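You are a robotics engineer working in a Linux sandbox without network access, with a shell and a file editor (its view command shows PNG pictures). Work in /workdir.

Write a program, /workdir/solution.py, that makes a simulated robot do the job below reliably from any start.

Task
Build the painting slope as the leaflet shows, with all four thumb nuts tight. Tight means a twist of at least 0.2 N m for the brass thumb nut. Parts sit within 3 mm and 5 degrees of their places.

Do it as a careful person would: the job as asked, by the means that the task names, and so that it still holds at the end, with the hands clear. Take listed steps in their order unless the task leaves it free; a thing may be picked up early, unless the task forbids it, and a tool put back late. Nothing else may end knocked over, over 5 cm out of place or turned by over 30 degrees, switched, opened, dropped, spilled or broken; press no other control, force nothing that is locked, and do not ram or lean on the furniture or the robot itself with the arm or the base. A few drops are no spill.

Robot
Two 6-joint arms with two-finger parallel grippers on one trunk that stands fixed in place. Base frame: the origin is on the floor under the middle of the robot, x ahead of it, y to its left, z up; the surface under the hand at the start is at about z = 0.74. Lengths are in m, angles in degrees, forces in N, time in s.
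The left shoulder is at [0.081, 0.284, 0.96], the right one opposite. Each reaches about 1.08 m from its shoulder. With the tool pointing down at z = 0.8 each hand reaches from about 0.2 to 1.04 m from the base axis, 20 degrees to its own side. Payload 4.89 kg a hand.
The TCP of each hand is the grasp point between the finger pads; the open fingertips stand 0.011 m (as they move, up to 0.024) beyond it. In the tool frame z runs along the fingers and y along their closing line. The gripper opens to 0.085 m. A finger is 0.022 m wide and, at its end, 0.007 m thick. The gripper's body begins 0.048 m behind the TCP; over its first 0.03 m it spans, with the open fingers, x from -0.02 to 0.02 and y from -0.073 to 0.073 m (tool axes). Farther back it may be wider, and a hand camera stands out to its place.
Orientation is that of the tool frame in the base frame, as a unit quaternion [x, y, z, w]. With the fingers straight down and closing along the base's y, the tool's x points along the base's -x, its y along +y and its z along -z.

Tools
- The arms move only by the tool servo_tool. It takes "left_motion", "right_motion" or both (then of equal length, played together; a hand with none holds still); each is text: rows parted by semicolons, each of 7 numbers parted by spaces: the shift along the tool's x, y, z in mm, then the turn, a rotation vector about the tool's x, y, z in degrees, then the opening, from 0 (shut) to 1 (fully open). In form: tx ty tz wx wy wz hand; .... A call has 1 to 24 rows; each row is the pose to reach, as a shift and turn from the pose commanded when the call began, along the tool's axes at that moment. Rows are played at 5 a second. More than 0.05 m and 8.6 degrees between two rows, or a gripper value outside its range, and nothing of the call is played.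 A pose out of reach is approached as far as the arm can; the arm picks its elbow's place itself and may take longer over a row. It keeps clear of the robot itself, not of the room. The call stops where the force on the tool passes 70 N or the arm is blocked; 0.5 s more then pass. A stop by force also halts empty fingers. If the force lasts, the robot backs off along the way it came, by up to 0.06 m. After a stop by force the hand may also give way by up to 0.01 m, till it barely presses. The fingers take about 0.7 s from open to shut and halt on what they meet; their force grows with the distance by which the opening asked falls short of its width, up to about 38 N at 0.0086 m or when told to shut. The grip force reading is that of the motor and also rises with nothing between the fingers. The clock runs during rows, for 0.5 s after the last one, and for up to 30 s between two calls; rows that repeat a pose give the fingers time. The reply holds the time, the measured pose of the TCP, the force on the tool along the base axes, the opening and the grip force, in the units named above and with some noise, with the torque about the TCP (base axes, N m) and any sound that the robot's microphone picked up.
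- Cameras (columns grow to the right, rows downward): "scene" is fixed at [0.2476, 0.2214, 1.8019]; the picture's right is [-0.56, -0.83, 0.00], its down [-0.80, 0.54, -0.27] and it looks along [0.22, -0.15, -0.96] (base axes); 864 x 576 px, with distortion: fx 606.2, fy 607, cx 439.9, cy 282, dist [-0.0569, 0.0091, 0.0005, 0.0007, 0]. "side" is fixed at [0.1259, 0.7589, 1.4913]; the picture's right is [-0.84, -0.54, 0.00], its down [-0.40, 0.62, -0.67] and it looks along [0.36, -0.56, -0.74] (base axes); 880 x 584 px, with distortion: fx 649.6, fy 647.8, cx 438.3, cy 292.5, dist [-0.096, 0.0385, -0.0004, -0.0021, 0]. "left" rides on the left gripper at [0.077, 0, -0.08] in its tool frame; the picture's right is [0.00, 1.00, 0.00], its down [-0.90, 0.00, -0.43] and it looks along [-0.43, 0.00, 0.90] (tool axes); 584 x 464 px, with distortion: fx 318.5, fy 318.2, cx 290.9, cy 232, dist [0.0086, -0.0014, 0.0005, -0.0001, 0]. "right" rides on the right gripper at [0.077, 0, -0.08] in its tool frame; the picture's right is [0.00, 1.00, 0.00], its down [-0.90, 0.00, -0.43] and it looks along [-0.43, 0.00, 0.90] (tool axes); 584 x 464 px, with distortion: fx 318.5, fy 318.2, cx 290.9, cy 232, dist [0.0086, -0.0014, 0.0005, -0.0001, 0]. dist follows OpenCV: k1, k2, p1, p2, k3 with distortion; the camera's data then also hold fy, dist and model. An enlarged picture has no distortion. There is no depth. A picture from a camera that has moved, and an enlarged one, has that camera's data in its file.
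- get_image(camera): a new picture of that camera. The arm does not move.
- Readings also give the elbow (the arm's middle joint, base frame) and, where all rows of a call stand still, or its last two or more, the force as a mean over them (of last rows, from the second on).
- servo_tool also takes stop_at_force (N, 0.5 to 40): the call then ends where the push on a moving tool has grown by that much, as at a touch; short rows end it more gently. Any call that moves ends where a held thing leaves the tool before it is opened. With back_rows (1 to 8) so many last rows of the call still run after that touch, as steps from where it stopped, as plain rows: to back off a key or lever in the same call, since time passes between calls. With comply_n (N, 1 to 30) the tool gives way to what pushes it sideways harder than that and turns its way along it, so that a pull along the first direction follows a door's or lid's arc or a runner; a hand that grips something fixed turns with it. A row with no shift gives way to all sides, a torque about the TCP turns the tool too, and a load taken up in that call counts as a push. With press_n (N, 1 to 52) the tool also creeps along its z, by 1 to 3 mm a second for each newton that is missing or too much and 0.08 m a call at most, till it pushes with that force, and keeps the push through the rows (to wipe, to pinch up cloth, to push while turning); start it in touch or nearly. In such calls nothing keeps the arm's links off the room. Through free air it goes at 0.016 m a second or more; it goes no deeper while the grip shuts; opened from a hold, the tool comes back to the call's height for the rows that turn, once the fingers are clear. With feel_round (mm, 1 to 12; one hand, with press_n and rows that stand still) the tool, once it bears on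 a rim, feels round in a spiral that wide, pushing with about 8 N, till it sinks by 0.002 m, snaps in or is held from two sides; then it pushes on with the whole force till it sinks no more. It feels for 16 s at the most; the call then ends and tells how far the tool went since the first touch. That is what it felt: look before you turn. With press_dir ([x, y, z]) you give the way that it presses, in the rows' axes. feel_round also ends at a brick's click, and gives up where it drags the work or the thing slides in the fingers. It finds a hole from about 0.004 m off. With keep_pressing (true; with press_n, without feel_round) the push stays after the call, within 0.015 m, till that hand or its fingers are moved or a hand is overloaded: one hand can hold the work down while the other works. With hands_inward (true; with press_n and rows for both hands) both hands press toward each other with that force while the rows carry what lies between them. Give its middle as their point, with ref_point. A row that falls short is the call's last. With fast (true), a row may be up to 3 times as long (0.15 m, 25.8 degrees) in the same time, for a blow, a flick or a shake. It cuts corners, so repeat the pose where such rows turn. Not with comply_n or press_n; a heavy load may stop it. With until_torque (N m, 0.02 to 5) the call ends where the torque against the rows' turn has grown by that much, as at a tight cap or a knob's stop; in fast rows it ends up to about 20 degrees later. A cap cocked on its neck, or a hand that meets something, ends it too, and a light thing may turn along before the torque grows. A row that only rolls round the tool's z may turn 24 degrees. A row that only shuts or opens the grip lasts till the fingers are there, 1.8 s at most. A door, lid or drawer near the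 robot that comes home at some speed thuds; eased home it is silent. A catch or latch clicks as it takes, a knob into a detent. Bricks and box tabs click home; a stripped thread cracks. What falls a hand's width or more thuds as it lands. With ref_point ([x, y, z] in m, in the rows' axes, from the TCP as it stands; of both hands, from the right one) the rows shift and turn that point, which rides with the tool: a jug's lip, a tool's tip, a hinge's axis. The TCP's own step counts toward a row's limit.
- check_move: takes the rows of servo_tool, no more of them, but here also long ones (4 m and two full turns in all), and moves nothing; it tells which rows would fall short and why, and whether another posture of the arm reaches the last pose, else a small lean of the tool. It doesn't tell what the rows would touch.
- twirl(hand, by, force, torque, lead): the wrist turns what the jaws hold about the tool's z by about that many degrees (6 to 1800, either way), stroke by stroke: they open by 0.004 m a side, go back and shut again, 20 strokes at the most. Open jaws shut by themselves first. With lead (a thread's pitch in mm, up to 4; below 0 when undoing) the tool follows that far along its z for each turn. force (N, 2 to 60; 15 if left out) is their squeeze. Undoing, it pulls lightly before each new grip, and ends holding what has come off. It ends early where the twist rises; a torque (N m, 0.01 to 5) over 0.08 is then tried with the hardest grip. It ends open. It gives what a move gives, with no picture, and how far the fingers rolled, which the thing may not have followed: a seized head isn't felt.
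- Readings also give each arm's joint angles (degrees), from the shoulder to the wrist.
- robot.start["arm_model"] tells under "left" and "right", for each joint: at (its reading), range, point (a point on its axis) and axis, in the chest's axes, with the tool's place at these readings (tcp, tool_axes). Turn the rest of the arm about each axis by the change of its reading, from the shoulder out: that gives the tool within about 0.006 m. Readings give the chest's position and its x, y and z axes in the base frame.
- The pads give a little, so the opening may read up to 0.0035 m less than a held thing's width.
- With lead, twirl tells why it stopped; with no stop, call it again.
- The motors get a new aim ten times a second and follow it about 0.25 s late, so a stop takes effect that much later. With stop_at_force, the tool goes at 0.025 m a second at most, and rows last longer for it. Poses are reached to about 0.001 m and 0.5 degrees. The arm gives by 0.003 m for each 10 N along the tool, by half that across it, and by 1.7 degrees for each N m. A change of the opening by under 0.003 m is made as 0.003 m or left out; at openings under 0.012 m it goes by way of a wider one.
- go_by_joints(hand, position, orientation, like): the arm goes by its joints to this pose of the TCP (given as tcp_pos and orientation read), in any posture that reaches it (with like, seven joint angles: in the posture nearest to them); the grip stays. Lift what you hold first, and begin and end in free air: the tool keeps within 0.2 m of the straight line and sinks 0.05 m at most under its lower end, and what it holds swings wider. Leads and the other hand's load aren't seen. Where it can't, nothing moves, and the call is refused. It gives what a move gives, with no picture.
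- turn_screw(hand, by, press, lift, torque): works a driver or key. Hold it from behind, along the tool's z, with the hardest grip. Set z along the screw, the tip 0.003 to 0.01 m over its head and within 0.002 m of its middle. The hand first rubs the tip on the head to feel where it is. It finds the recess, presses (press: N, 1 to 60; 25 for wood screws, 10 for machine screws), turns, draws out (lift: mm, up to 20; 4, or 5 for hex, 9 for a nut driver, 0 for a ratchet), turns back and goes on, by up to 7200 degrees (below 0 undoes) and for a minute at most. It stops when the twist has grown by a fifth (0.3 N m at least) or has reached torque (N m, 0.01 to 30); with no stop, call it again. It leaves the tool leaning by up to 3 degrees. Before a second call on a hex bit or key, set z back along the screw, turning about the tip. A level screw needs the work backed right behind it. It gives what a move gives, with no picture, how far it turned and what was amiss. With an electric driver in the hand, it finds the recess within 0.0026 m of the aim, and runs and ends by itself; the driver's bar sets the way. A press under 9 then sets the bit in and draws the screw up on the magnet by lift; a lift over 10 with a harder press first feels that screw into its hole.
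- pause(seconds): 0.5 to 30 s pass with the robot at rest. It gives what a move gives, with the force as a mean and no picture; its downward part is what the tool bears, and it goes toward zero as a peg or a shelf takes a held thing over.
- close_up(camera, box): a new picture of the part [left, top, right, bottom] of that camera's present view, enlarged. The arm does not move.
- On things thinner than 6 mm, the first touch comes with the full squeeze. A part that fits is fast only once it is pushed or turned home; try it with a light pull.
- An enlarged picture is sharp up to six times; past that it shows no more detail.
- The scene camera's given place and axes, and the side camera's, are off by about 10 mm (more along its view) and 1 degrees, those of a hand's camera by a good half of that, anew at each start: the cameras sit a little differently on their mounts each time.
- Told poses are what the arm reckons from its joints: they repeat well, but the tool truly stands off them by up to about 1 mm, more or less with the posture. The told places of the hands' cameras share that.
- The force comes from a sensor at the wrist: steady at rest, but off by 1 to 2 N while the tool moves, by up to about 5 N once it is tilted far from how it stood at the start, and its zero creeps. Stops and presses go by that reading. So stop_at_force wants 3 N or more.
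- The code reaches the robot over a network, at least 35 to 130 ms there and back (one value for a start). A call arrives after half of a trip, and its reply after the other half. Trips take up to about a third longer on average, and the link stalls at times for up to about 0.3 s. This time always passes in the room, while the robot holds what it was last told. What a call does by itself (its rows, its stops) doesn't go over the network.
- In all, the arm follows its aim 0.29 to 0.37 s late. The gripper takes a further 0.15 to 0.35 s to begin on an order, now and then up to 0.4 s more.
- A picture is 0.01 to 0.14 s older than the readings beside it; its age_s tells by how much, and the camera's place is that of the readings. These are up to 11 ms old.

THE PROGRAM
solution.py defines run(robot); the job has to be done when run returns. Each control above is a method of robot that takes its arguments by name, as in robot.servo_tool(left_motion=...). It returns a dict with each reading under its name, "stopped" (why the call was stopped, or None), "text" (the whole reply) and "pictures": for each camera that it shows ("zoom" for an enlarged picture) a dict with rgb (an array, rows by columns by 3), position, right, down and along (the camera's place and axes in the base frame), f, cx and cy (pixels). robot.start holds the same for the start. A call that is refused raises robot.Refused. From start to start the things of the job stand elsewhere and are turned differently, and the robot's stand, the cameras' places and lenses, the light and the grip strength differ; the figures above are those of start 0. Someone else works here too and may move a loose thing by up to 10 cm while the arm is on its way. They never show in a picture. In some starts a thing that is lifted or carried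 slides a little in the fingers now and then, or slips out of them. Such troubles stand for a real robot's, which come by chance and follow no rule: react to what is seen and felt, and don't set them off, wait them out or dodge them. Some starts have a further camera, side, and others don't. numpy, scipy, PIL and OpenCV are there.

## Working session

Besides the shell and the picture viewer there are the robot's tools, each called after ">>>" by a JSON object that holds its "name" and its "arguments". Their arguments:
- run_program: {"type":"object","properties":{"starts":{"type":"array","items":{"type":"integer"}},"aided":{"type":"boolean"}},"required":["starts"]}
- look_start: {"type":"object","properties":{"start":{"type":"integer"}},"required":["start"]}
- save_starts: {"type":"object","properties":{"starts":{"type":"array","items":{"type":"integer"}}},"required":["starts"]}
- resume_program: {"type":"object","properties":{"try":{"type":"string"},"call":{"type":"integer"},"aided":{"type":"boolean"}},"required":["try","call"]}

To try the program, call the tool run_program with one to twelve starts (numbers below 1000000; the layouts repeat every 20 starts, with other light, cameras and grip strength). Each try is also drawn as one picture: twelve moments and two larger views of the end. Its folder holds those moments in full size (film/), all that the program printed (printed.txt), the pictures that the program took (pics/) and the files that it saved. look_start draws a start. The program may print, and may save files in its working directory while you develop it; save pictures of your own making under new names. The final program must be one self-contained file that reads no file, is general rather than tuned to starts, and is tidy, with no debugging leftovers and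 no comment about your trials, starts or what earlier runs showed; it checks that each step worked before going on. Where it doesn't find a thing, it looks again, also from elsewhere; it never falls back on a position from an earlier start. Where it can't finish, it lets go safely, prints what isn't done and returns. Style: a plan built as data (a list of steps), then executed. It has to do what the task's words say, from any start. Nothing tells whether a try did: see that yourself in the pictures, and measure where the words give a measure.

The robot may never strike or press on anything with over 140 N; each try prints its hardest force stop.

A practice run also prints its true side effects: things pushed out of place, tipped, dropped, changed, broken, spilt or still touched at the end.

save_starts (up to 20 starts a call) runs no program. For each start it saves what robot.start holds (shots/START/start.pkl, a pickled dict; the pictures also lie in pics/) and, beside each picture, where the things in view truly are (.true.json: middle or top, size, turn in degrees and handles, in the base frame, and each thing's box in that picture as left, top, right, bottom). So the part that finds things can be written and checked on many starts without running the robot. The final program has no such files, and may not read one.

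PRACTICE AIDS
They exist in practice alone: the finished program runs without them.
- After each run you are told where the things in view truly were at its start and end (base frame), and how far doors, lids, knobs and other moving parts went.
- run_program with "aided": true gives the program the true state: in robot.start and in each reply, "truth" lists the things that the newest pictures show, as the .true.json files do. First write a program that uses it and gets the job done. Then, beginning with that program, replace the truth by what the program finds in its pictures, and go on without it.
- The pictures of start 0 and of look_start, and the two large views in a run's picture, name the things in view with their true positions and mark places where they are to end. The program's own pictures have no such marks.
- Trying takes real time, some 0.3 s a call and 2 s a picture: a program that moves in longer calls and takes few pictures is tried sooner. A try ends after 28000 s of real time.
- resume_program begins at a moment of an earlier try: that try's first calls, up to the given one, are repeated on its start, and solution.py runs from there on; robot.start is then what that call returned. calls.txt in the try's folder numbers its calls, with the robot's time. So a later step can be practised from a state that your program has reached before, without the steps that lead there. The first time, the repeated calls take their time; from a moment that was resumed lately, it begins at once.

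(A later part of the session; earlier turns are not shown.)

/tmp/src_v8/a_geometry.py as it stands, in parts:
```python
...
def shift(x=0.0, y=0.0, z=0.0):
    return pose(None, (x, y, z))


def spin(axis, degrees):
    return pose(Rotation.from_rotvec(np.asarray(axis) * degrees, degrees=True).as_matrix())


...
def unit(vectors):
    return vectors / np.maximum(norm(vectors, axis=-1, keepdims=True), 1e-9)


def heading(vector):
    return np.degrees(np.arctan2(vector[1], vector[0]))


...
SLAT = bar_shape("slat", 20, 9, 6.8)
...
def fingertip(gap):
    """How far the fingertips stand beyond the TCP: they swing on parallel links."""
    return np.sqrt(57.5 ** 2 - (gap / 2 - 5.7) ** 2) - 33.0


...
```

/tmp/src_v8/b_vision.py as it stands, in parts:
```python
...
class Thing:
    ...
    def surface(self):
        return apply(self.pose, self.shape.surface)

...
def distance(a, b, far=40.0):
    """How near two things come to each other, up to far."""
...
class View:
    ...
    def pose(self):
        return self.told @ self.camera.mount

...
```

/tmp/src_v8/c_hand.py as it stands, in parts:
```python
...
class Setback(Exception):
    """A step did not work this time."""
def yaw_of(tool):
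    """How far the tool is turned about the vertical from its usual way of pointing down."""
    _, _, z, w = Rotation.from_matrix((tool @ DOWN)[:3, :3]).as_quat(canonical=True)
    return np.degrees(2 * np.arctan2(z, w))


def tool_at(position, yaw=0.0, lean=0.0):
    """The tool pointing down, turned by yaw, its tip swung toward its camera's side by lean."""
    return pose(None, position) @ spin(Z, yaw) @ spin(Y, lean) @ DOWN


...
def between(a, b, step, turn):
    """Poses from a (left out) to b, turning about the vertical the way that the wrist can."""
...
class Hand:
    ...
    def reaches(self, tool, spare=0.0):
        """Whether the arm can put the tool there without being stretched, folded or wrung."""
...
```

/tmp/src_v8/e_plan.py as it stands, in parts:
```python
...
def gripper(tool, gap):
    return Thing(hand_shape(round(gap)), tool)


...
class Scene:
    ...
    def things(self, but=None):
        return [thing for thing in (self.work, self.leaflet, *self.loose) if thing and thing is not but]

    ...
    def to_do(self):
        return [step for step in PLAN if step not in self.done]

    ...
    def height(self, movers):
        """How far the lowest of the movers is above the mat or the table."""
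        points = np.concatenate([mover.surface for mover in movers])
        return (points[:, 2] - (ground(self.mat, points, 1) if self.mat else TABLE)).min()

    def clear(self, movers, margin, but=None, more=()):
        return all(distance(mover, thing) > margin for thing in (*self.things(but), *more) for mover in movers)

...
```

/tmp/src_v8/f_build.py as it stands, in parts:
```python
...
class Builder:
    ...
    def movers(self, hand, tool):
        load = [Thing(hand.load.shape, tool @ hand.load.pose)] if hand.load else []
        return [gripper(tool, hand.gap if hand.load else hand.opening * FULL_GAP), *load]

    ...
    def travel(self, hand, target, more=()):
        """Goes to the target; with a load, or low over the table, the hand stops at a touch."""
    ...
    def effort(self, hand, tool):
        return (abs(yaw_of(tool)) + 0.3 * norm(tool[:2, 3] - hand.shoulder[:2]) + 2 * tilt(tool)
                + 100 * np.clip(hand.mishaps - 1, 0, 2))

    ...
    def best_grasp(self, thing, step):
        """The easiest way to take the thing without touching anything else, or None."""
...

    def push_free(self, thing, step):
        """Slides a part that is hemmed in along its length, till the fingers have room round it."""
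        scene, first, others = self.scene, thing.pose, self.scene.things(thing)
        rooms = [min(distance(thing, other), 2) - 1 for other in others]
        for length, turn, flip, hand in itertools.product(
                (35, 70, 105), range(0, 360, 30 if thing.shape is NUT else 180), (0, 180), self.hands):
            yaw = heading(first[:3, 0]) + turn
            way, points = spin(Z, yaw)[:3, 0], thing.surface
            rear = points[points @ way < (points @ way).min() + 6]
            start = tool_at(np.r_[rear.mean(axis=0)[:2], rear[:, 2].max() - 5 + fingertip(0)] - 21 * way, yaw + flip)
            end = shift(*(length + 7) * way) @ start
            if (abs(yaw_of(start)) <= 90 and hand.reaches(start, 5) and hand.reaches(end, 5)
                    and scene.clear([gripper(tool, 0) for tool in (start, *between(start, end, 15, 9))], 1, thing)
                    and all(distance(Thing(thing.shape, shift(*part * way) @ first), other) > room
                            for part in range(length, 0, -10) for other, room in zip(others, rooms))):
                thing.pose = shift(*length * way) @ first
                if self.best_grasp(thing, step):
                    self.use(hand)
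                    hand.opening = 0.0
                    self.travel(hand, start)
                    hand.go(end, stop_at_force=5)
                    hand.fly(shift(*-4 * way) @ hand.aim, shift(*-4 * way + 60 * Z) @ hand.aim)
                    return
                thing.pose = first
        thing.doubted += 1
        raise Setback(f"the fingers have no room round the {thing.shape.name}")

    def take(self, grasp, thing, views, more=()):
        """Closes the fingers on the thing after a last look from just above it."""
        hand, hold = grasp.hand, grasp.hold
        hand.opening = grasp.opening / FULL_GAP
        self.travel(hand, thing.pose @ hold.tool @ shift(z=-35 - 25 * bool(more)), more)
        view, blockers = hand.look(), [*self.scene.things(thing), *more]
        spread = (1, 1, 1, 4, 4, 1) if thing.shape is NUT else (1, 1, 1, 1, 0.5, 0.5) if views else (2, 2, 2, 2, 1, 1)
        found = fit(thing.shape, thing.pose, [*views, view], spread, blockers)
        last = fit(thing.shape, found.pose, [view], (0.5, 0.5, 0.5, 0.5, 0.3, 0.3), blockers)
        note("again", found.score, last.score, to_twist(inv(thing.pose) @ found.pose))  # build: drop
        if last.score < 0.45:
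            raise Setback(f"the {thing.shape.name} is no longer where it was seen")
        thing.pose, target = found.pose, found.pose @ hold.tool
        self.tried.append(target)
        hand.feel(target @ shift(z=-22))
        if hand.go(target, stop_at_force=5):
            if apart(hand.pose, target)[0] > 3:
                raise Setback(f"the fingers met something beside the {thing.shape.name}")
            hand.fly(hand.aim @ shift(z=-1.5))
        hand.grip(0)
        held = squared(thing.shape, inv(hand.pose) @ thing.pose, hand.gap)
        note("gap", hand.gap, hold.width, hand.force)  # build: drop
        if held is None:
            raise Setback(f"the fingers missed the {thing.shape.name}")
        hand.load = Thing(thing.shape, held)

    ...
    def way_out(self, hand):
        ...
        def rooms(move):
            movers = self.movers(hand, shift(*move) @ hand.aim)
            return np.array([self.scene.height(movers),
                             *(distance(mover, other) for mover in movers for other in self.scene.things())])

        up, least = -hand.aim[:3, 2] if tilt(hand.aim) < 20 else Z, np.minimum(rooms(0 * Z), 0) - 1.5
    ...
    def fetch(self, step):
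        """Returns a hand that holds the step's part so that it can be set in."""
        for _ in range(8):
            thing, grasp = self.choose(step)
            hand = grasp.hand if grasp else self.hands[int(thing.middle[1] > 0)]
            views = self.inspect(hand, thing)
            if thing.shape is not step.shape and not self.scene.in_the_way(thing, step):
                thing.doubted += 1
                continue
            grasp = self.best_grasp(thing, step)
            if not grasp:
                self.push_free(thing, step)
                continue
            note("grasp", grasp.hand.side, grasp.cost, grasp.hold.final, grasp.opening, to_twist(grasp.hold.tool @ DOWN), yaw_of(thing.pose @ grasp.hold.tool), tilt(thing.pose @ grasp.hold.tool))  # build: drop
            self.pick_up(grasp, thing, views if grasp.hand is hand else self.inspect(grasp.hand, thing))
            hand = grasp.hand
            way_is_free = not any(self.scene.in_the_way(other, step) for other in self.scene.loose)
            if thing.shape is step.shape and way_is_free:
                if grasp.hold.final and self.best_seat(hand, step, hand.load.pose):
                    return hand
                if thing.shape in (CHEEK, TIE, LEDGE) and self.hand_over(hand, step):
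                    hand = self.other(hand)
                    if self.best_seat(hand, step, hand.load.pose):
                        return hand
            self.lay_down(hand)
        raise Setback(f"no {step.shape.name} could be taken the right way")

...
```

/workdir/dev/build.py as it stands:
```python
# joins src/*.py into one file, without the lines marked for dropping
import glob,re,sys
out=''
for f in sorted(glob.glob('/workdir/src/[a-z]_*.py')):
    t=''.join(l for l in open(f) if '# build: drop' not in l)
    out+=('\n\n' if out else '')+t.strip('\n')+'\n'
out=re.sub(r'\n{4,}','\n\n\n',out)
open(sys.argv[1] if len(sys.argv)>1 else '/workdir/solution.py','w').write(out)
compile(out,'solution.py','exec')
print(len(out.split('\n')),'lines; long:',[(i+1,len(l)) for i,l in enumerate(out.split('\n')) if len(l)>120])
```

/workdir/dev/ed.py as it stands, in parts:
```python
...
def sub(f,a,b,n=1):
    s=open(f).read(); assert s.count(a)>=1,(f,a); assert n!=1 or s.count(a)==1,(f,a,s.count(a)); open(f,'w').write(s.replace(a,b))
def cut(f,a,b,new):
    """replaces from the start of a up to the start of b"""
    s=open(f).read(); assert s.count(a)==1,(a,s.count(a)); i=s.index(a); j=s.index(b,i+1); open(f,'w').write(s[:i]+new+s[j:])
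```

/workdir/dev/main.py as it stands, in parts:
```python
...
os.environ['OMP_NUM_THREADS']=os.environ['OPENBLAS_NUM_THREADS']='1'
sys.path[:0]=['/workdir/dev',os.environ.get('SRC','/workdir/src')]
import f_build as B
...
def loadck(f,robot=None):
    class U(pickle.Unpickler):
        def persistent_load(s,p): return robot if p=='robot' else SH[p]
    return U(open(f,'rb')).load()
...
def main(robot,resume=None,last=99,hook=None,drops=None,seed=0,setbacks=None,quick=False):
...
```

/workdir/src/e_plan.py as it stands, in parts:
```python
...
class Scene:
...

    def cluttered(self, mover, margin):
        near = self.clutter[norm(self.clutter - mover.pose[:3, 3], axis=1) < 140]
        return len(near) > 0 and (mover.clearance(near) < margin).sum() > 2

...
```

```bash
cd /workdir; cat > /tmp/e.py <<'E'
import sys; sys.path[:0]=['/workdir/dev']
from ed import *
cut(F,'    def push_free(self','    def take(self','''    def fingertips_on(self, thing, move):
        """A hand and its tool pose with the shut fingertips on the thing, free to make the move; else None."""
        along = heading(thing.pose[:3, 0])
        for place, turn in itertools.product((0, 45, -45, 80, -80), range(0, 360, 90)):
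            section = thing.surface[abs(thing.shape.surface[:, 0] - place) < 13]
            if len(section):
                start = tool_at((*section.mean(axis=0)[:2], section[:, 2].max() + fingertip(0)), along + turn)
                tools = [start, *between(start, shift(*move) @ start, 15, 9)]
                hands = [hand for hand in self.hands if all(hand.reaches(tool, 5) for tool in tools)]
                if hands and abs(yaw_of(start)) <= 90 and self.scene.clear([gripper(t, 0) for t in tools], 1, thing):
                    return min(hands, key=lambda hand: self.effort(hand, start)), start

    def drag_free(self, thing, step):
        """Drags a part that is hemmed in under the fingertips, till the fingers have room round it."""
        scene = self.scene
        least = np.minimum(scene.rooms([thing], thing), 2) - 1
        for length, turn in itertools.product((25, 45, 75, 110), (90, -90, 0, 180, 45, -45, 135, -135)):
            move = length * spin(Z, heading(thing.pose[:3, 0]) + turn)[:3, 0]
            moved = [Thing(thing.shape, shift(*part) @ thing.pose) for part in np.linspace(0, move, 2 + length // 8)]
            touch = (scene.rooms(moved, thing) > least).all() and self.fingertips_on(thing, move)
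            if touch and not scene.cluttered(moved[-1], 5):
                (hand, start), thing.pose = touch, moved[-1].pose
                found_room, thing.pose = self.best_grasp(thing, step), moved[0].pose
                if found_room:
                    self.use(hand)
                    hand.opening = 0.0
                    self.travel(hand, shift(z=6) @ start)
                    hand.go(shift(z=-8) @ start, stop_at_force=3)
                    hand.go(shift(*move) @ hand.aim, step=5, press_n=4)
                    hand.fly(shift(z=60) @ hand.aim)
                    thing.pose = shift(*move - 1.5 * unit(move)) @ thing.pose
                    return
        thing.doubted += 1
        raise Setback(f"the fingers have no room round the {thing.shape.name}")

''')
sub(F,'self.push_free(thing, step)','self.drag_free(thing, step)')
sub(F,'''            movers = self.movers(hand, shift(*move) @ hand.aim)
            return np.array([self.scene.height(movers),
                             *(distance(mover, other) for mover in movers for other in self.scene.things())])
''','''            return np.concatenate([self.scene.rooms([mover]) for mover in self.movers(hand, shift(*move) @ hand.aim)])
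''')
sub(E,'''    def cluttered(self''','''    def rooms(self, movers, but=None):
        """How near the movers come to the ground and to each of the things."""
        return np.array([self.height(movers),
                         *(min(distance(mover, thing) for mover in movers) for thing in self.things(but))])

    def cluttered(self''')
E
python /tmp/e.py; cat > /tmp/t_push.py <<'E'
import sys,time; sys.path[:0]=['/workdir/dev','/workdir/src']
from main import *
from f_build import *
b,lost,n=loadck('runs/030_start333/ck657.pkl')
scene=b.scene; step=scene.to_do()[0]
thing=next(t for t in scene.loose if t.shape is SLAT)
print(scene.rooms([thing],thing))
def use(hand): print('use',hand.side); raise Stop
b.use=use
t=time.time()
try: b.drag_free(thing,step)
except Stop: print('found',time.time()-t)
E
python /tmp/t_push.py; sed -n 1,24p src/b_vision.py; grep -n "def ground" -A10 src/*.py
```

```text
[-0.17  6.61 40.   14.65 40.   40.   40.   40.   40.  ]
use left
found 0.4956820011138916
from a_geometry import *  # build: drop


# ---------------------------------------------------------------- pictures and edge fitting

@dataclass(eq=False)
class Thing:
    shape: Shape
    pose: np.ndarray
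    doubted: int = 0         # how often a close look has shown it to be of no use

    @property
    def middle(self):
        return apply(self.pose, self.shape.middle)

    @property
    def surface(self):
        return apply(self.pose, self.shape.surface)

    def clearance(self, points):
        return self.shape.clearance(apply(inv(self.pose), points))


def distance(a, b, far=40.0):
src/d_find.py:270:def ground(mat, points, margin=0.0):
src/d_find.py-271-    """The height of the mat or the bare table under the points."""
src/d_find.py-272-    local = apply(inv(mat.pose), points)
src/d_find.py-273-    return np.where((abs(local[..., :2]) < MAT.corners.max(axis=0)[:2] + margin).all(axis=-1), TABLE + 9, TABLE)
src/d_find.py-274-
src/d_find.py-275-
src/d_find.py-276-def appraise(guess, views, blockers, mat):
src/d_find.py-277-    """The thing as the pictures show it, with a merit up to 1: less if it floats, sinks in or is hidden."""
src/d_find.py-278-    spread = {NUT: (2, 2, 2, 10, 10, 1), CHEEK: (3, 2, 3, 2, 1.5, 1)}.get(guess.shape, (2.5, 2, 2, 5, 1.5, 1))
src/d_find.py-279-    found = fit(guess.shape, guess.pose, views, spread, blockers)
src/d_find.py-280-    thing = Thing(guess.shape, found.pose)
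```

```bash
cd /workdir; cat > solution.py <<'E'
import sys; sys.path[:0]=['/workdir/dev','/workdir/src']
from main import *
def run(robot): main(robot,resume='030_start333/ck657.pkl',last=7,setbacks=3)
E
```

```text
(no output)
```

>>> {"name": "resume_program", "arguments": {"try": "030_start333", "call": 657}}

```text
start 333: the program ran to its end; ended at 1608 s after 78 calls; force stops 0; side effects: none; picture: runs/032_start333/film.png
truly, at the start (base frame, m): slope base middle [0.659, -0.057, 0.758], turned 20.0 degrees; sloping cheek middle [0.6, -0.22, 0.793], turned -90.0 degrees; sloping cheek middle [0.6, -0.275, 0.793], turned -90.0 degrees; notched tie bar middle [0.6, -0.325, 0.761], turned 0.0 degrees; beech slat middle [0.59, 0.118, 0.753], turned 0.0 degrees; beech slat middle [0.664, 0.359, 0.744], turned -179.0 degrees; beech slat middle [0.498, 0.2, 0.753], turned -5.0 degrees; beech slat middle [0.59, 0.265, 0.753], turned 0.0 degrees; beech slat middle [0.59, 0.314, 0.753], turned 0.0 degrees; thick ledge middle [0.465, -0.045, 0.761], turned -90.0 degrees; thin rail middle [0.412, -0.045, 0.755], turned -90.0 degrees; brass thumb nut middle [0.45, -0.38, 0.756], turned 90.0 degrees; brass thumb nut middle [0.678, -0.429, 0.749], turned 19.0 degrees; brass thumb nut middle [0.568, -0.394, 0.756], turned -62.0 degrees; brass thumb nut middle [0.694, -0.37, 0.756], turned 69.0 degrees; clear pane middle [0.555, -0.695, 0.777], turned -90.0 degrees
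truly, at the end (base frame, m): slope base middle [0.661, -0.057, 0.758], turned 20.0 degrees; sloping cheek middle [0.576, -0.087, 0.8], turned -160.0 degrees; sloping cheek middle [0.746, -0.026, 0.8], turned -160.0 degrees; notched tie bar middle [0.665, -0.069, 0.789], turned 20.0 degrees; beech slat middle [0.66, -0.055, 0.805], turned 20.0 degrees; beech slat middle [0.651, -0.03, 0.798], turned -160.0 degrees; beech slat middle [0.678, -0.105, 0.819], turned 20.0 degrees; beech slat middle [0.669, -0.08, 0.812], turned 20.0 degrees; beech slat middle [0.642, -0.006, 0.791], turned 20.0 degrees; thick ledge middle [0.465, -0.045, 0.761], turned -90.0 degrees; thin rail middle [0.412, -0.045, 0.755], turned -90.0 degrees; brass thumb nut middle [0.45, -0.38, 0.756], turned 90.0 degrees; brass thumb nut middle [0.678, -0.429, 0.749], turned 19.0 degrees; brass thumb nut middle [0.568, -0.394, 0.756], turned -62.0 degrees; brass thumb nut middle [0.694, -0.37, 0.756], turned 69.0 degrees; grey drawing board middle [0.56, -0.04, 0.748], turned -90.0 degrees
```

```bash
cd /workdir; cut -c1-170 runs/032_start333/out.txt
```

```text
== 7 slat 5 call 657  real 0 cpu 0
inspected left slat 0.97 [606.5   56.65 754.53] [-0.63  0.57  0.83] 0.75
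inspected left slat 0.31 [600.36  78.83 754.29] [ 1.22 -0.13 -0.24] 0.82
slat 5: the slat is not where it was seen
== 7 slat 5 call 671 lost real 27 cpu 5
work found 0.84 [-0.48 -0.09 -0.31  0.02  0.12  0.03]
  loose thick ledge [465.23 -44.33 760.66] 0.71 90.05
  loose thin rail [411.66 -44.65 755.67] 18.58 89.99
  loose nut [ 694.97 -369.59  756.49] 1.64 -0.07
  loose nut [ 568.85 -393.73  756.4 ] 2.72 60.04
  loose nut [ 679.18 -429.43  749.07] 16.11 -26.83
  loose slat [599.98  78.74 754.14] 0.36 -167.18
  loose nut [ 450.61 -379.95  755.78] 9.23 60.49
  stays cheek 1 0.77 737
  stays cheek 2 0.81 741
  stays tie bar 0.7 44
  stays slat 1 0.89 582
  stays slat 2 0.92 588
  stays slat 3 0.95 574
  stays slat 4 0.91 614
== 7 slat 5 call 709  real 90 cpu 29
inspected right slat 0.95 [600.8   78.29 754.18] [ 0.81 -0.45  0.04] 0.35
grasp right 494.08 True 32 [ 10.    -0.    24.84   0.     0.   180.  ] 12.81 0.35
again 0.96 0.99 [-0.03  0.05  0.02  0.03  0.01 -0.01]
gap 20.0 20 [ 0.66 -0.68  0.71]
way out 0
held 0.91 0.81 [ 0.13  0.19 -0.07 -0.01 -0.06 -0.02] 20.0 82
held 0.91 0.85 [-0.47  0.09 -0.49 -0.01  0.16  0.04] 20.0 80
work 0.84 0.67 [ 0.8   0.64 -0.56 -0.03  0.15  0.04]
off [ 0.28 -0.3  -0.33  0.11  0.18 -0.12]
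held 0.91 0.84 [ 0.26  0.    0.08 -0.    0.03 -0.03] 20.0 82
work 0.77 0.56 [ 0.06 -0.04  0.09 -0.02 -0.   -0.06]
off [ 0.23 -0.09  0.14  0.11  0.24 -0.12]
held 0.93 0.89 [ 0.08  0.    0.09 -0.    0.02 -0.02] 20.0 82
down [-0.14  0.5   4.12  0.08  0.19  0.  ] [ 0.91  0.17 -0.23]
seated 0.85 0.99 [-0.13 -0.05  0.12  0.38 -0.01  0.04]
slat 5: in place
== 8 thin rail call 735  real 131 cpu 31
```

```bash
cd /workdir; cp -r src /tmp/src_v9; python dev/build.py /tmp/sol.py; python /tmp/unused.py; python dev/build.py; wc -l solution.py; cp solution.py /tmp/solution_033.py; grep -n "note(\|checkpoint\|build: drop" solution.py; python -c "import solution"
```

```text
1989 lines; long: []
def run
undefined set()
1989 lines; long: []
1988 solution.py
```

>>> {"name": "run_program", "arguments": {"starts": [400,401,402,403,404,405,406,407,408,409]}}

```text
start 400: the program ran to its end; ended at 1948 s after 612 calls; force stops 0; side effects: none; picture: runs/033_start400/film.png
truly, at the start (base frame, m): slope base middle [0.565, 0.105, 0.758], turned -90.0 degrees; sloping cheek middle [0.55, -0.07, 0.793], turned -90.0 degrees; sloping cheek middle [0.55, -0.125, 0.793], turned -90.0 degrees; notched tie bar middle [0.55, -0.175, 0.761], turned 0.0 degrees; beech slat middle [0.54, 0.268, 0.753], turned 0.0 degrees; beech slat middle [0.54, 0.317, 0.753], turned 0.0 degrees; beech slat middle [0.54, 0.366, 0.753], turned 0.0 degrees; beech slat middle [0.54, 0.415, 0.753], turned 0.0 degrees; beech slat middle [0.461, 0.486, 0.753], turned 171.0 degrees; thick ledge middle [0.415, 0.105, 0.761], turned -90.0 degrees; thin rail middle [0.322, 0.246, 0.751], turned -92.0 degrees; brass thumb nut middle [0.4, -0.23, 0.756], turned 90.0 degrees; brass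 thumb nut middle [0.348, -0.138, 0.756], turned -74.0 degrees; brass thumb nut middle [0.53, -0.23, 0.756], turned 90.0 degrees; brass thumb nut middle [0.661, -0.214, 0.756], turned -143.0 degrees; grey drawing board middle [0.51, 0.11, 0.748], turned -90.0 degrees
truly, at the end (base frame, m): slope base middle [0.565, 0.105, 0.758], turned -90.0 degrees; sloping cheek middle [0.565, 0.195, 0.8], turned -90.0 degrees; sloping cheek middle [0.565, 0.015, 0.8], turned -90.0 degrees; notched tie bar middle [0.578, 0.105, 0.789], turned 90.0 degrees; beech slat middle [0.511, 0.105, 0.791], turned -90.0 degrees; beech slat middle [0.537, 0.105, 0.798], turned -90.0 degrees; beech slat middle [0.589, 0.104, 0.812], turned -90.0 degrees; beech slat middle [0.563, 0.104, 0.805], turned -90.0 degrees; beech slat middle [0.616, 0.104, 0.819], turned 90.0 degrees; thick ledge middle [0.483, 0.105, 0.795], turned -90.0 degrees; thin rail middle [0.646, 0.104, 0.825], turned 90.0 degrees; brass thumb nut middle [0.483, 0.015, 0.814], turned 103.0 degrees; brass thumb nut middle [0.483, 0.195, 0.814], turned -60.0 degrees; brass thumb nut middle [0.647, 0.015, 0.838], turned 109.0 degrees; brass thumb nut middle [0.647, 0.194, 0.838], turned -119.0 degrees; blue painting shirt middle [0.545, 0.65, 0.77], its own corners (two of the hem, then the upper outer ends) [[0.622, 0.629, 0.742], [0.556, 0.679, 0.744], [0.557, 0.736, 0.741], [0.6, 0.561, 0.741]], the middle of its top edge [0.446, 0.675, 0.749], 18% lying open
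cheek 1: in place
cheek 2: in place
tie bar: in place
slat 1: in place
slat 2: the left arm was stopped: stopped in row 23 (left hand): the held thing left the tool; the commanded pose is now the measured one
slat 2: the left arm was stopped: stopped in row 5 (left hand): the held thing left the tool; the commanded pose is now the measured one
slat 2: in place
slat 3: in place
slat 4: in place
slat 5: in place
thin rail: in place
thick ledge: in place
thumb nut 1: in place
thumb nut 2: in place
thumb nut 3: in place
thumb nut 4: in place
The painting slope is built.

start 401: the program ran to its end; ended at 2041 s after 617 calls; force stops 0; side effects: none; picture: runs/033_start401/film.png
truly, at the start (base frame, m): slope base middle [0.706, 0.097, 0.758], turned 18.0 degrees; sloping cheek middle [0.664, -0.065, 0.793], turned -89.0 degrees; sloping cheek middle [0.665, -0.12, 0.793], turned -89.0 degrees; notched tie bar middle [0.666, -0.17, 0.761], turned 1.0 degrees; beech slat middle [0.648, 0.273, 0.753], turned 1.0 degrees; beech slat middle [0.648, 0.322, 0.753], turned 1.0 degrees; beech slat middle [0.475, 0.315, 0.753], turned -83.0 degrees; beech slat middle [0.646, 0.42, 0.753], turned 1.0 degrees; beech slat middle [0.589, 0.502, 0.749], turned 1.0 degrees; thick ledge middle [0.526, 0.108, 0.761], turned -89.0 degrees; thin rail middle [0.473, 0.031, 0.755], turned -87.0 degrees; brass thumb nut middle [0.517, -0.228, 0.756], turned 91.0 degrees; brass thumb nut middle [0.446, -0.258, 0.752], turned -112.0 degrees; brass thumb nut middle [0.618, -0.231, 0.756], turned 105.0 degrees; brass thumb nut middle [0.738, -0.251, 0.756], turned 45.0 degrees; grey drawing board middle [0.621, 0.114, 0.748], turned -89.0 degrees
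truly, at the end (base frame, m): slope base middle [0.705, 0.098, 0.758], turned 18.0 degrees; sloping cheek middle [0.79, 0.126, 0.8], turned -162.0 degrees; sloping cheek middle [0.619, 0.07, 0.8], turned -162.0 degrees; notched tie bar middle [0.709, 0.085, 0.789], turned 18.0 degrees; beech slat middle [0.704, 0.1, 0.805], turned 18.0 degrees; beech slat middle [0.712, 0.075, 0.812], turned 18.0 degrees; beech slat middle [0.696, 0.125, 0.798], turned 18.0 degrees; beech slat middle [0.72, 0.05, 0.819], turned 18.0 degrees; beech slat middle [0.688, 0.149, 0.791], turned 18.0 degrees; thick ledge middle [0.679, 0.176, 0.795], turned 18.0 degrees; thin rail middle [0.729, 0.02, 0.825], turned 18.0 degrees; brass thumb nut middle [0.594, 0.148, 0.814], turned 111.0 degrees; brass thumb nut middle [0.816, 0.048, 0.838], turned -104.0 degrees; brass thumb nut middle [0.765, 0.204, 0.814], turned 126.0 degrees; brass thumb nut middle [0.645, -0.008, 0.838], turned 72.0 degrees; clear pane middle [0.605, -0.545, 0.777], turned -90.0 degrees
cheek 1: in place
cheek 2: in place
tie bar: in place
slat 1: in place
slat 2: in place
slat 3: in place
slat 4: the left arm was stopped: stopped in row 19 (left hand): the held thing left the tool; the commanded pose is now the measured one
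slat 4: in place
slat 5: the fingers missed the slat
slat 5: in place
thin rail: the left arm was stopped: stopped in row 22 (left hand): the held thing left the tool; the commanded pose is now the measured one
thin rail: in place
thick ledge: in place
thumb nut 1: in place
thumb nut 2: in place
thumb nut 3: in place
thumb nut 4: in place
The painting slope is built.

start 402: the program ran to its end; ended at 1672 s after 476 calls; force stops 0; side effects: none; picture: runs/033_start402/film.png
truly, at the start (base frame, m): slope base middle [0.665, -0.045, 0.758], turned -90.0 degrees; sloping cheek middle [0.65, -0.22, 0.793], turned -90.0 degrees; sloping cheek middle [0.65, -0.275, 0.793], turned -90.0 degrees; notched tie bar middle [0.65, -0.325, 0.761], turned 0.0 degrees; beech slat middle [0.64, 0.118, 0.753], turned 0.0 degrees; beech slat middle [0.64, 0.167, 0.753], turned 0.0 degrees; beech slat middle [0.518, 0.215, 0.753], turned 174.0 degrees; beech slat middle [0.64, 0.265, 0.753], turned 0.0 degrees; beech slat middle [0.64, 0.314, 0.753], turned 0.0 degrees; thick ledge middle [0.515, -0.045, 0.761], turned -90.0 degrees; thin rail middle [0.462, -0.045, 0.755], turned -90.0 degrees; brass thumb nut middle [0.5, -0.38, 0.756], turned 90.0 degrees; brass thumb nut middle [0.443, -0.349, 0.756], turned 51.0 degrees; brass thumb nut middle [0.621, -0.372, 0.756], turned -103.0 degrees; brass thumb nut middle [0.597, -0.429, 0.749], turned -93.0 degrees; clear pane middle [0.605, -0.695, 0.777], turned -90.0 degrees
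truly, at the end (base frame, m): slope base middle [0.665, -0.045, 0.758], turned -90.0 degrees; sloping cheek middle [0.664, -0.134, 0.8], turned -90.0 degrees; sloping cheek middle [0.665, 0.045, 0.8], turned -90.0 degrees; notched tie bar middle [0.678, -0.045, 0.789], turned 90.0 degrees; beech slat middle [0.61, -0.045, 0.791], turned -90.0 degrees; beech slat middle [0.637, -0.045, 0.798], turned -90.0 degrees; beech slat middle [0.716, -0.045, 0.819], turned 90.0 degrees; beech slat middle [0.663, -0.045, 0.805], turned -90.0 degrees; beech slat middle [0.689, -0.045, 0.812], turned -90.0 degrees; thick ledge middle [0.582, -0.044, 0.795], turned -90.0 degrees; thin rail middle [0.746, -0.045, 0.825], turned -90.0 degrees; brass thumb nut middle [0.583, 0.046, 0.814], turned 109.0 degrees; brass thumb nut middle [0.582, -0.134, 0.814], turned 77.0 degrees; brass thumb nut middle [0.746, -0.135, 0.838], turned -79.0 degrees; brass thumb nut middle [0.747, 0.045, 0.838], turned -70.0 degrees; clear pane middle [0.605, -0.695, 0.777], turned -90.0 degrees
cheek 1: in place
cheek 2: in place
tie bar: in place
slat 1: in place
slat 2: in place
slat 3: in place
slat 4: in place
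slat 5: in place
thin rail: in place
thick ledge: in place
thumb nut 1: in place
thumb nut 2: in place
thumb nut 3: in place
thumb nut 4: in place
The painting slope is built.

start 403: the program ran to its end; ended at 1867 s after 582 calls; force stops 0; side effects: none; picture: runs/033_start403/film.png
truly, at the start (base frame, m): slope base middle [0.604, 0.018, 0.758], turned 9.0 degrees; sloping cheek middle [0.55, -0.17, 0.793], turned -90.0 degrees; sloping cheek middle [0.55, -0.225, 0.793], turned -90.0 degrees; notched tie bar middle [0.55, -0.275, 0.761], turned 0.0 degrees; beech slat middle [0.54, 0.168, 0.753], turned 0.0 degrees; beech slat middle [0.54, 0.217, 0.753], turned 0.0 degrees; beech slat middle [0.54, 0.266, 0.753], turned 0.0 degrees; beech slat middle [0.54, 0.315, 0.753], turned 0.0 degrees; beech slat middle [0.542, 0.426, 0.744], turned -11.0 degrees; thick ledge middle [0.415, 0.005, 0.761], turned -90.0 degrees; thin rail middle [0.362, 0.005, 0.755], turned -90.0 degrees; brass thumb nut middle [0.4, -0.33, 0.756], turned 90.0 degrees; brass thumb nut middle [0.681, -0.347, 0.756], turned 20.0 degrees; brass thumb nut middle [0.533, -0.358, 0.756], turned 125.0 degrees; brass thumb nut middle [0.63, -0.315, 0.756], turned 65.0 degrees; backing board middle [0.672, -0.645, 0.777], turned -90.0 degrees
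truly, at the end (base frame, m): slope base middle [0.604, 0.018, 0.758], turned 9.0 degrees; sloping cheek middle [0.515, 0.005, 0.8], turned -171.0 degrees; sloping cheek middle [0.693, 0.032, 0.8], turned -171.0 degrees; notched tie bar middle [0.606, 0.005, 0.789], turned 9.0 degrees; beech slat middle [0.6, 0.046, 0.798], turned 9.0 degrees; beech slat middle [0.608, -0.006, 0.812], turned 9.0 degrees; beech slat middle [0.611, -0.032, 0.819], turned 9.0 degrees; beech slat middle [0.596, 0.072, 0.791], turned 9.0 degrees; beech slat middle [0.604, 0.02, 0.805], turned 9.0 degrees; thick ledge middle [0.591, 0.1, 0.795], turned 9.0 degrees; thin rail middle [0.616, -0.062, 0.825], turned -171.0 degrees; brass thumb nut middle [0.503, 0.086, 0.814], turned 105.0 degrees; brass thumb nut middle [0.705, -0.049, 0.838], turned -139.0 degrees; brass thumb nut middle [0.68, 0.113, 0.814], turned 139.0 degrees; brass thumb nut middle [0.528, -0.076, 0.838], turned 85.0 degrees; clear pane middle [0.505, -0.645, 0.777], turned -90.0 degrees
cheek 1: in place
cheek 2: in place
tie bar: in place
slat 1: the slat did not come up
slat 1: in place
slat 2: in place
slat 3: in place
slat 4: in place
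slat 5: the left arm was stopped: stopped in row 6 (left hand): the held thing left the tool; the commanded pose is now the measured one
slat 5: in place
thin rail: in place
thick ledge: in place
thumb nut 1: in place
thumb nut 2: in place
thumb nut 3: in place
thumb nut 4: in place
The painting slope is built.

start 404: the program ran to its end; ended at 1777 s after 541 calls; force stops 0; side effects: none; picture: runs/033_start404/film.png
truly, at the start (base frame, m): slope base middle [0.615, -0.045, 0.758], turned -90.0 degrees; sloping cheek middle [0.6, -0.22, 0.793], turned -90.0 degrees; sloping cheek middle [0.6, -0.275, 0.793], turned -90.0 degrees; notched tie bar middle [0.6, -0.325, 0.761], turned 0.0 degrees; beech slat middle [0.59, 0.118, 0.753], turned 0.0 degrees; beech slat middle [0.59, 0.167, 0.753], turned 0.0 degrees; beech slat middle [0.59, 0.216, 0.753], turned 0.0 degrees; beech slat middle [0.59, 0.265, 0.753], turned 0.0 degrees; beech slat middle [0.59, 0.314, 0.753], turned 0.0 degrees; thick ledge middle [0.465, -0.045, 0.761], turned -90.0 degrees; thin rail middle [0.399, -0.198, 0.755], turned -99.0 degrees; brass thumb nut middle [0.45, -0.38, 0.756], turned 90.0 degrees; brass thumb nut middle [0.459, -0.261, 0.756], turned 3.0 degrees; brass thumb nut middle [0.569, -0.396, 0.756], turned -93.0 degrees; brass thumb nut middle [0.692, -0.384, 0.756], turned 82.0 degrees; grey drawing board middle [0.56, -0.04, 0.748], turned -90.0 degrees
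truly, at the end (base frame, m): slope base middle [0.61, -0.045, 0.758], turned -89.0 degrees; sloping cheek middle [0.611, -0.135, 0.8], turned -89.0 degrees; sloping cheek middle [0.609, 0.045, 0.8], turned -89.0 degrees; notched tie bar middle [0.623, -0.045, 0.789], turned 91.0 degrees; beech slat middle [0.556, -0.046, 0.791], turned -89.0 degrees; beech slat middle [0.582, -0.045, 0.798], turned -89.0 degrees; beech slat middle [0.608, -0.045, 0.805], turned -89.0 degrees; beech slat middle [0.635, -0.045, 0.812], turned -89.0 degrees; beech slat middle [0.661, -0.045, 0.819], turned -89.0 degrees; thick ledge middle [0.528, -0.046, 0.795], turned -89.0 degrees; thin rail middle [0.692, -0.044, 0.825], turned -89.0 degrees; brass thumb nut middle [0.529, -0.136, 0.814], turned 115.0 degrees; brass thumb nut middle [0.527, 0.044, 0.814], turned 29.0 degrees; brass thumb nut middle [0.693, -0.134, 0.838], turned -77.0 degrees; brass thumb nut middle [0.691, 0.046, 0.838], turned 102.0 degrees; clear pane middle [0.555, -0.695, 0.777], turned -90.0 degrees
cheek 1: in place
cheek 2: in place
tie bar: in place
slat 1: in place
slat 2: in place
slat 3: in place
slat 4: the slat did not come up
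slat 4: in place
slat 5: in place
thin rail: in place
thick ledge: in place
thumb nut 1: in place
thumb nut 2: in place
thumb nut 3: in place
thumb nut 4: in place
The painting slope is built.

start 405: the program ran to its end; ended at 1655 s after 476 calls; force stops 0; side effects: none; picture: runs/033_start405/film.png
truly, at the start (base frame, m): slope base middle [0.665, 0.105, 0.758], turned -90.0 degrees; sloping cheek middle [0.65, -0.07, 0.793], turned -90.0 degrees; sloping cheek middle [0.65, -0.125, 0.793], turned -90.0 degrees; notched tie bar middle [0.777, -0.274, 0.761], turned 91.0 degrees; beech slat middle [0.64, 0.268, 0.753], turned 0.0 degrees; beech slat middle [0.64, 0.317, 0.753], turned 0.0 degrees; beech slat middle [0.64, 0.366, 0.753], turned 0.0 degrees; beech slat middle [0.64, 0.415, 0.753], turned 0.0 degrees; beech slat middle [0.716, 0.493, 0.753], turned 13.0 degrees; thick ledge middle [0.515, 0.105, 0.761], turned -90.0 degrees; thin rail middle [0.462, 0.105, 0.755], turned -90.0 degrees; brass thumb nut middle [0.5, -0.23, 0.756], turned 90.0 degrees; brass thumb nut middle [0.453, -0.113, 0.756], turned -177.0 degrees; brass thumb nut middle [0.601, -0.256, 0.756], turned 178.0 degrees; brass thumb nut middle [0.52, -0.132, 0.756], turned 159.0 degrees; grey drawing board middle [0.61, 0.11, 0.748], turned -90.0 degrees
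truly, at the end (base frame, m): slope base middle [0.665, 0.105, 0.758], turned -90.0 degrees; sloping cheek middle [0.664, 0.195, 0.8], turned -90.0 degrees; sloping cheek middle [0.665, 0.016, 0.8], turned -90.0 degrees; notched tie bar middle [0.678, 0.106, 0.789], turned 90.0 degrees; beech slat middle [0.663, 0.106, 0.805], turned -90.0 degrees; beech slat middle [0.689, 0.106, 0.812], turned -90.0 degrees; beech slat middle [0.716, 0.106, 0.819], turned -90.0 degrees; beech slat middle [0.61, 0.105, 0.791], turned -90.0 degrees; beech slat middle [0.637, 0.106, 0.798], turned -90.0 degrees; thick ledge middle [0.582, 0.105, 0.795], turned -90.0 degrees; thin rail middle [0.746, 0.106, 0.825], turned -90.0 degrees; brass thumb nut middle [0.583, 0.015, 0.814], turned 112.0 degrees; brass thumb nut middle [0.582, 0.195, 0.814], turned -158.0 degrees; brass thumb nut middle [0.746, 0.196, 0.838], turned -160.0 degrees; brass thumb nut middle [0.747, 0.016, 0.838], turned -172.0 degrees; clear pane middle [0.605, -0.545, 0.777], turned -90.0 degrees
cheek 1: in place
cheek 2: in place
tie bar: in place
slat 1: in place
slat 2: in place
slat 3: in place
slat 4: in place
slat 5: in place
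thin rail: in place
thick ledge: in place
thumb nut 1: in place
thumb nut 2: in place
thumb nut 3: in place
thumb nut 4: in place
The painting slope is built.

start 406: the program ran to its end; ended at 1630 s after 481 calls; force stops 0; side effects: none; picture: runs/033_start406/film.png
truly, at the start (base frame, m): slope base middle [0.571, -0.002, 0.758], turned -175.0 degrees; sloping cheek middle [0.548, -0.172, 0.793], turned -88.0 degrees; sloping cheek middle [0.549, -0.227, 0.793], turned -88.0 degrees; notched tie bar middle [0.551, -0.277, 0.761], turned 2.0 degrees; beech slat middle [0.528, 0.165, 0.753], turned 2.0 degrees; beech slat middle [0.526, 0.214, 0.753], turned 2.0 degrees; beech slat middle [0.473, 0.255, 0.753], turned 177.0 degrees; beech slat middle [0.524, 0.312, 0.753], turned 2.0 degrees; beech slat middle [0.522, 0.361, 0.753], turned 2.0 degrees; thick ledge middle [0.408, -0.001, 0.761], turned -88.0 degrees; thin rail middle [0.355, -0.003, 0.755], turned -88.0 degrees; brass thumb nut middle [0.402, -0.337, 0.756], turned 92.0 degrees; brass thumb nut middle [0.68, -0.365, 0.756], turned -52.0 degrees; brass thumb nut middle [0.511, -0.331, 0.756], turned 12.0 degrees; brass thumb nut middle [0.38, -0.255, 0.756], turned -125.0 degrees; grey drawing board middle [0.502, 0.007, 0.748], turned -88.0 degrees
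truly, at the end (base frame, m): slope base middle [0.569, -0.004, 0.758], turned -175.0 degrees; sloping cheek middle [0.48, -0.011, 0.8], turned -175.0 degrees; sloping cheek middle [0.659, 0.003, 0.8], turned -175.0 degrees; notched tie bar middle [0.57, -0.017, 0.789], turned 5.0 degrees; beech slat middle [0.565, 0.05, 0.791], turned 5.0 degrees; beech slat middle [0.567, 0.024, 0.798], turned 5.0 degrees; beech slat middle [0.573, -0.055, 0.819], turned -175.0 degrees; beech slat middle [0.569, -0.002, 0.805], turned 5.0 degrees; beech slat middle [0.571, -0.028, 0.812], turned 5.0 degrees; thick ledge middle [0.563, 0.078, 0.795], turned -176.0 degrees; thin rail middle [0.575, -0.085, 0.825], turned -175.0 degrees; brass thumb nut middle [0.473, 0.071, 0.814], turned 122.0 degrees; brass thumb nut middle [0.665, -0.079, 0.838], turned -19.0 degrees; brass thumb nut middle [0.486, -0.093, 0.838], turned 48.0 degrees; brass thumb nut middle [0.652, 0.085, 0.814], turned -96.0 degrees; clear pane middle [0.505, -0.645, 0.777], turned -90.0 degrees
cheek 1: in place
cheek 2: in place
tie bar: in place
slat 1: in place
slat 2: in place
slat 3: in place
slat 4: in place
slat 5: in place
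thin rail: in place
thick ledge: in place
thumb nut 1: in place
thumb nut 2: in place
thumb nut 3: in place
thumb nut 4: in place
The painting slope is built.

start 407: the program ran to its end; ended at 2159 s after 717 calls; force stops 0; side effects: none; picture: runs/033_start407/film.png
truly, at the start (base frame, m): slope base middle [0.752, -0.018, 0.757], turned 93.0 degrees; sloping cheek middle [0.65, -0.17, 0.793], turned -90.0 degrees; sloping cheek middle [0.65, -0.225, 0.793], turned -90.0 degrees; notched tie bar middle [0.65, -0.275, 0.761], turned 0.0 degrees; beech slat middle [0.64, 0.168, 0.753], turned 0.0 degrees; beech slat middle [0.64, 0.217, 0.753], turned 0.0 degrees; beech slat middle [0.64, 0.266, 0.753], turned 0.0 degrees; beech slat middle [0.64, 0.315, 0.753], turned 0.0 degrees; beech slat middle [0.64, 0.364, 0.753], turned 0.0 degrees; thick ledge middle [0.512, 0.022, 0.761], turned 84.0 degrees; thin rail middle [0.462, 0.005, 0.755], turned -90.0 degrees; brass thumb nut middle [0.5, -0.33, 0.756], turned 90.0 degrees; brass thumb nut middle [0.743, -0.329, 0.756], turned 27.0 degrees; brass thumb nut middle [0.605, -0.368, 0.756], turned 0.0 degrees; brass thumb nut middle [0.795, -0.318, 0.749], turned 89.0 degrees; clear pane middle [0.689, -0.645, 0.777], turned -90.0 degrees
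truly, at the end (base frame, m): slope base middle [0.753, -0.019, 0.757], turned 93.0 degrees; sloping cheek middle [0.758, -0.108, 0.799], turned -87.0 degrees; sloping cheek middle [0.748, 0.071, 0.799], turned -87.0 degrees; notched tie bar middle [0.767, -0.018, 0.787], turned 93.0 degrees; beech slat middle [0.725, -0.021, 0.797], turned -87.0 degrees; beech slat middle [0.699, -0.022, 0.791], turned -87.0 degrees; beech slat middle [0.752, -0.019, 0.804], turned -87.0 degrees; beech slat middle [0.778, -0.017, 0.811], turned -87.0 degrees; beech slat middle [0.804, -0.016, 0.817], turned -87.0 degrees; thick ledge middle [0.671, -0.023, 0.795], turned -87.0 degrees; thin rail middle [0.835, -0.015, 0.822], turned -87.0 degrees; brass thumb nut middle [0.677, -0.113, 0.814], turned 118.0 degrees; brass thumb nut middle [0.841, -0.104, 0.835], turned 68.0 degrees; brass thumb nut middle [0.667, 0.067, 0.814], turned 27.0 degrees; brass thumb nut middle [0.831, 0.076, 0.835], turned 116.0 degrees; clear pane middle [0.605, -0.645, 0.777], turned -90.0 degrees
cheek 1: in place
cheek 2: in place
tie bar: in place
slat 1: in place
slat 2: in place
slat 3: in place
slat 4: the left arm was stopped: stopped in row 10 (left hand): the held thing left the tool; the commanded pose is now the measured one
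slat 4: in place
slat 5: the slat is not where it was seen
slat 5: in place
thin rail: the left arm has no free way
thin rail: in place
thick ledge: in place
thumb nut 1: in place
thumb nut 2: in place
thumb nut 3: the right arm was stopped: stopped in row 4 (right hand): the held thing left the tool; the commanded pose is now the measured one
thumb nut 3: in place
thumb nut 4: in place
The painting slope is built.

start 408: the program ran to its end; ended at 2219 s after 753 calls; force stops 0; side effects: none; picture: runs/033_start408/film.png
truly, at the start (base frame, m): slope base middle [0.615, 0.105, 0.758], turned -90.0 degrees; sloping cheek middle [0.6, -0.07, 0.793], turned -90.0 degrees; sloping cheek middle [0.6, -0.125, 0.793], turned -90.0 degrees; notched tie bar middle [0.6, -0.175, 0.761], turned 0.0 degrees; beech slat middle [0.59, 0.268, 0.753], turned 0.0 degrees; beech slat middle [0.59, 0.317, 0.753], turned 0.0 degrees; beech slat middle [0.59, 0.366, 0.753], turned 0.0 degrees; beech slat middle [0.59, 0.415, 0.753], turned 0.0 degrees; beech slat middle [0.59, 0.464, 0.753], turned 0.0 degrees; thick ledge middle [0.465, 0.105, 0.761], turned -90.0 degrees; thin rail middle [0.41, -0.124, 0.755], turned -89.0 degrees; brass thumb nut middle [0.45, -0.23, 0.756], turned 90.0 degrees; brass thumb nut middle [0.46, -0.122, 0.756], turned 107.0 degrees; brass thumb nut middle [0.588, -0.24, 0.756], turned -15.0 degrees; brass thumb nut middle [0.718, -0.22, 0.756], turned 60.0 degrees; grey drawing board middle [0.56, 0.11, 0.748], turned -90.0 degrees
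truly, at the end (base frame, m): slope base middle [0.615, 0.105, 0.758], turned -90.0 degrees; sloping cheek middle [0.614, 0.195, 0.8], turned -90.0 degrees; sloping cheek middle [0.615, 0.016, 0.8], turned -90.0 degrees; notched tie bar middle [0.628, 0.105, 0.789], turned 90.0 degrees; beech slat middle [0.56, 0.105, 0.791], turned 90.0 degrees; beech slat middle [0.587, 0.105, 0.798], turned 90.0 degrees; beech slat middle [0.613, 0.105, 0.805], turned -90.0 degrees; beech slat middle [0.665, 0.106, 0.819], turned -90.0 degrees; beech slat middle [0.639, 0.105, 0.812], turned -90.0 degrees; thick ledge middle [0.533, 0.105, 0.795], turned -89.0 degrees; thin rail middle [0.696, 0.106, 0.825], turned -90.0 degrees; brass thumb nut middle [0.533, 0.015, 0.814], turned 115.0 degrees; brass thumb nut middle [0.532, 0.195, 0.814], turned 127.0 degrees; brass thumb nut middle [0.697, 0.016, 0.838], turned 11.0 degrees; brass thumb nut middle [0.696, 0.196, 0.838], turned 89.0 degrees; clear pane middle [0.555, -0.545, 0.777], turned -90.0 degrees
cheek 1: in place
cheek 2: in place
tie bar: the part is not right in its place
tie bar: in place
slat 1: the left arm was stopped: stopped in row 20 (left hand): the held thing left the tool; the commanded pose is now the measured one
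slat 1: in place
slat 2: in place
slat 3: in place
slat 4: in place
slat 5: in place
thin rail: in place
thick ledge: in place
thumb nut 1: in place
thumb nut 2: in place
thumb nut 3: in place
thumb nut 4: the left arm has no free way
thumb nut 4: the left arm has no free way
thumb nut 4: the right hand does not reach the nut
thumb nut 4: in place
The painting slope is built.

start 409: the program ran to its end; ended at 2072 s after 681 calls; force stops 0; side effects: none; picture: runs/033_start409/film.png
truly, at the start (base frame, m): slope base middle [0.565, 0.105, 0.758], turned -90.0 degrees; sloping cheek middle [0.55, -0.07, 0.793], turned -90.0 degrees; sloping cheek middle [0.55, -0.125, 0.793], turned -90.0 degrees; notched tie bar middle [0.695, -0.177, 0.752], turned -91.0 degrees; beech slat middle [0.54, 0.268, 0.753], turned 0.0 degrees; beech slat middle [0.54, 0.317, 0.753], turned 0.0 degrees; beech slat middle [0.54, 0.366, 0.753], turned 0.0 degrees; beech slat middle [0.628, 0.514, 0.744], turned 4.0 degrees; beech slat middle [0.54, 0.464, 0.753], turned 0.0 degrees; thick ledge middle [0.415, 0.105, 0.761], turned -90.0 degrees; thin rail middle [0.342, 0.18, 0.755], turned 88.0 degrees; brass thumb nut middle [0.4, -0.23, 0.756], turned 90.0 degrees; brass thumb nut middle [0.458, -0.164, 0.756], turned 90.0 degrees; brass thumb nut middle [0.528, -0.267, 0.756], turned -141.0 degrees; brass thumb nut middle [0.339, -0.201, 0.756], turned 128.0 degrees; leaflet middle [0.819, 0.194, 0.873], turned -87.0 degrees
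truly, at the end (base frame, m): slope base middle [0.564, 0.103, 0.758], turned -90.0 degrees; sloping cheek middle [0.565, 0.193, 0.8], turned -90.0 degrees; sloping cheek middle [0.563, 0.014, 0.8], turned -91.0 degrees; notched tie bar middle [0.577, 0.103, 0.789], turned -90.0 degrees; beech slat middle [0.536, 0.103, 0.798], turned -90.0 degrees; beech slat middle [0.562, 0.103, 0.805], turned -90.0 degrees; beech slat middle [0.588, 0.103, 0.812], turned -90.0 degrees; beech slat middle [0.51, 0.104, 0.791], turned -90.0 degrees; beech slat middle [0.615, 0.103, 0.819], turned -90.0 degrees; thick ledge middle [0.482, 0.104, 0.795], turned -90.0 degrees; thin rail middle [0.646, 0.102, 0.825], turned -90.0 degrees; brass thumb nut middle [0.481, 0.014, 0.814], turned 110.0 degrees; brass thumb nut middle [0.483, 0.194, 0.814], turned 103.0 degrees; brass thumb nut middle [0.647, 0.193, 0.838], turned -144.0 degrees; brass thumb nut middle [0.645, 0.013, 0.838], turned 154.0 degrees; blue painting shirt middle [0.545, 0.65, 0.77], its own corners (two of the hem, then the upper outer ends) [[0.622, 0.629, 0.742], [0.556, 0.679, 0.744], [0.557, 0.736, 0.741], [0.6, 0.561, 0.741]], the middle of its top edge [0.446, 0.675, 0.749], 18% lying open
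cheek 1: in place
cheek 2: in place
tie bar: in place
slat 1: the left arm was stopped: stopped in row 3 (left hand): the held thing left the tool; the commanded pose is now the measured one
slat 1: in place
slat 2: in place
slat 3: in place
slat 4: in place
slat 5: the left arm was stopped: stopped in row 8 (left hand): the held thing left the tool; the commanded pose is now the measured one
slat 5: in place
thin rail: the left arm was stopped: stopped in row 18 (left hand): the held thing left the tool; the commanded pose is now the measured one
thin rail: in place
thick ledge: in place
thumb nut 1: in place
thumb nut 2: in place
thumb nut 3: the nut is no longer where it was seen
thumb nut 3: in place
thumb nut 4: in place
The painting slope is built.
```

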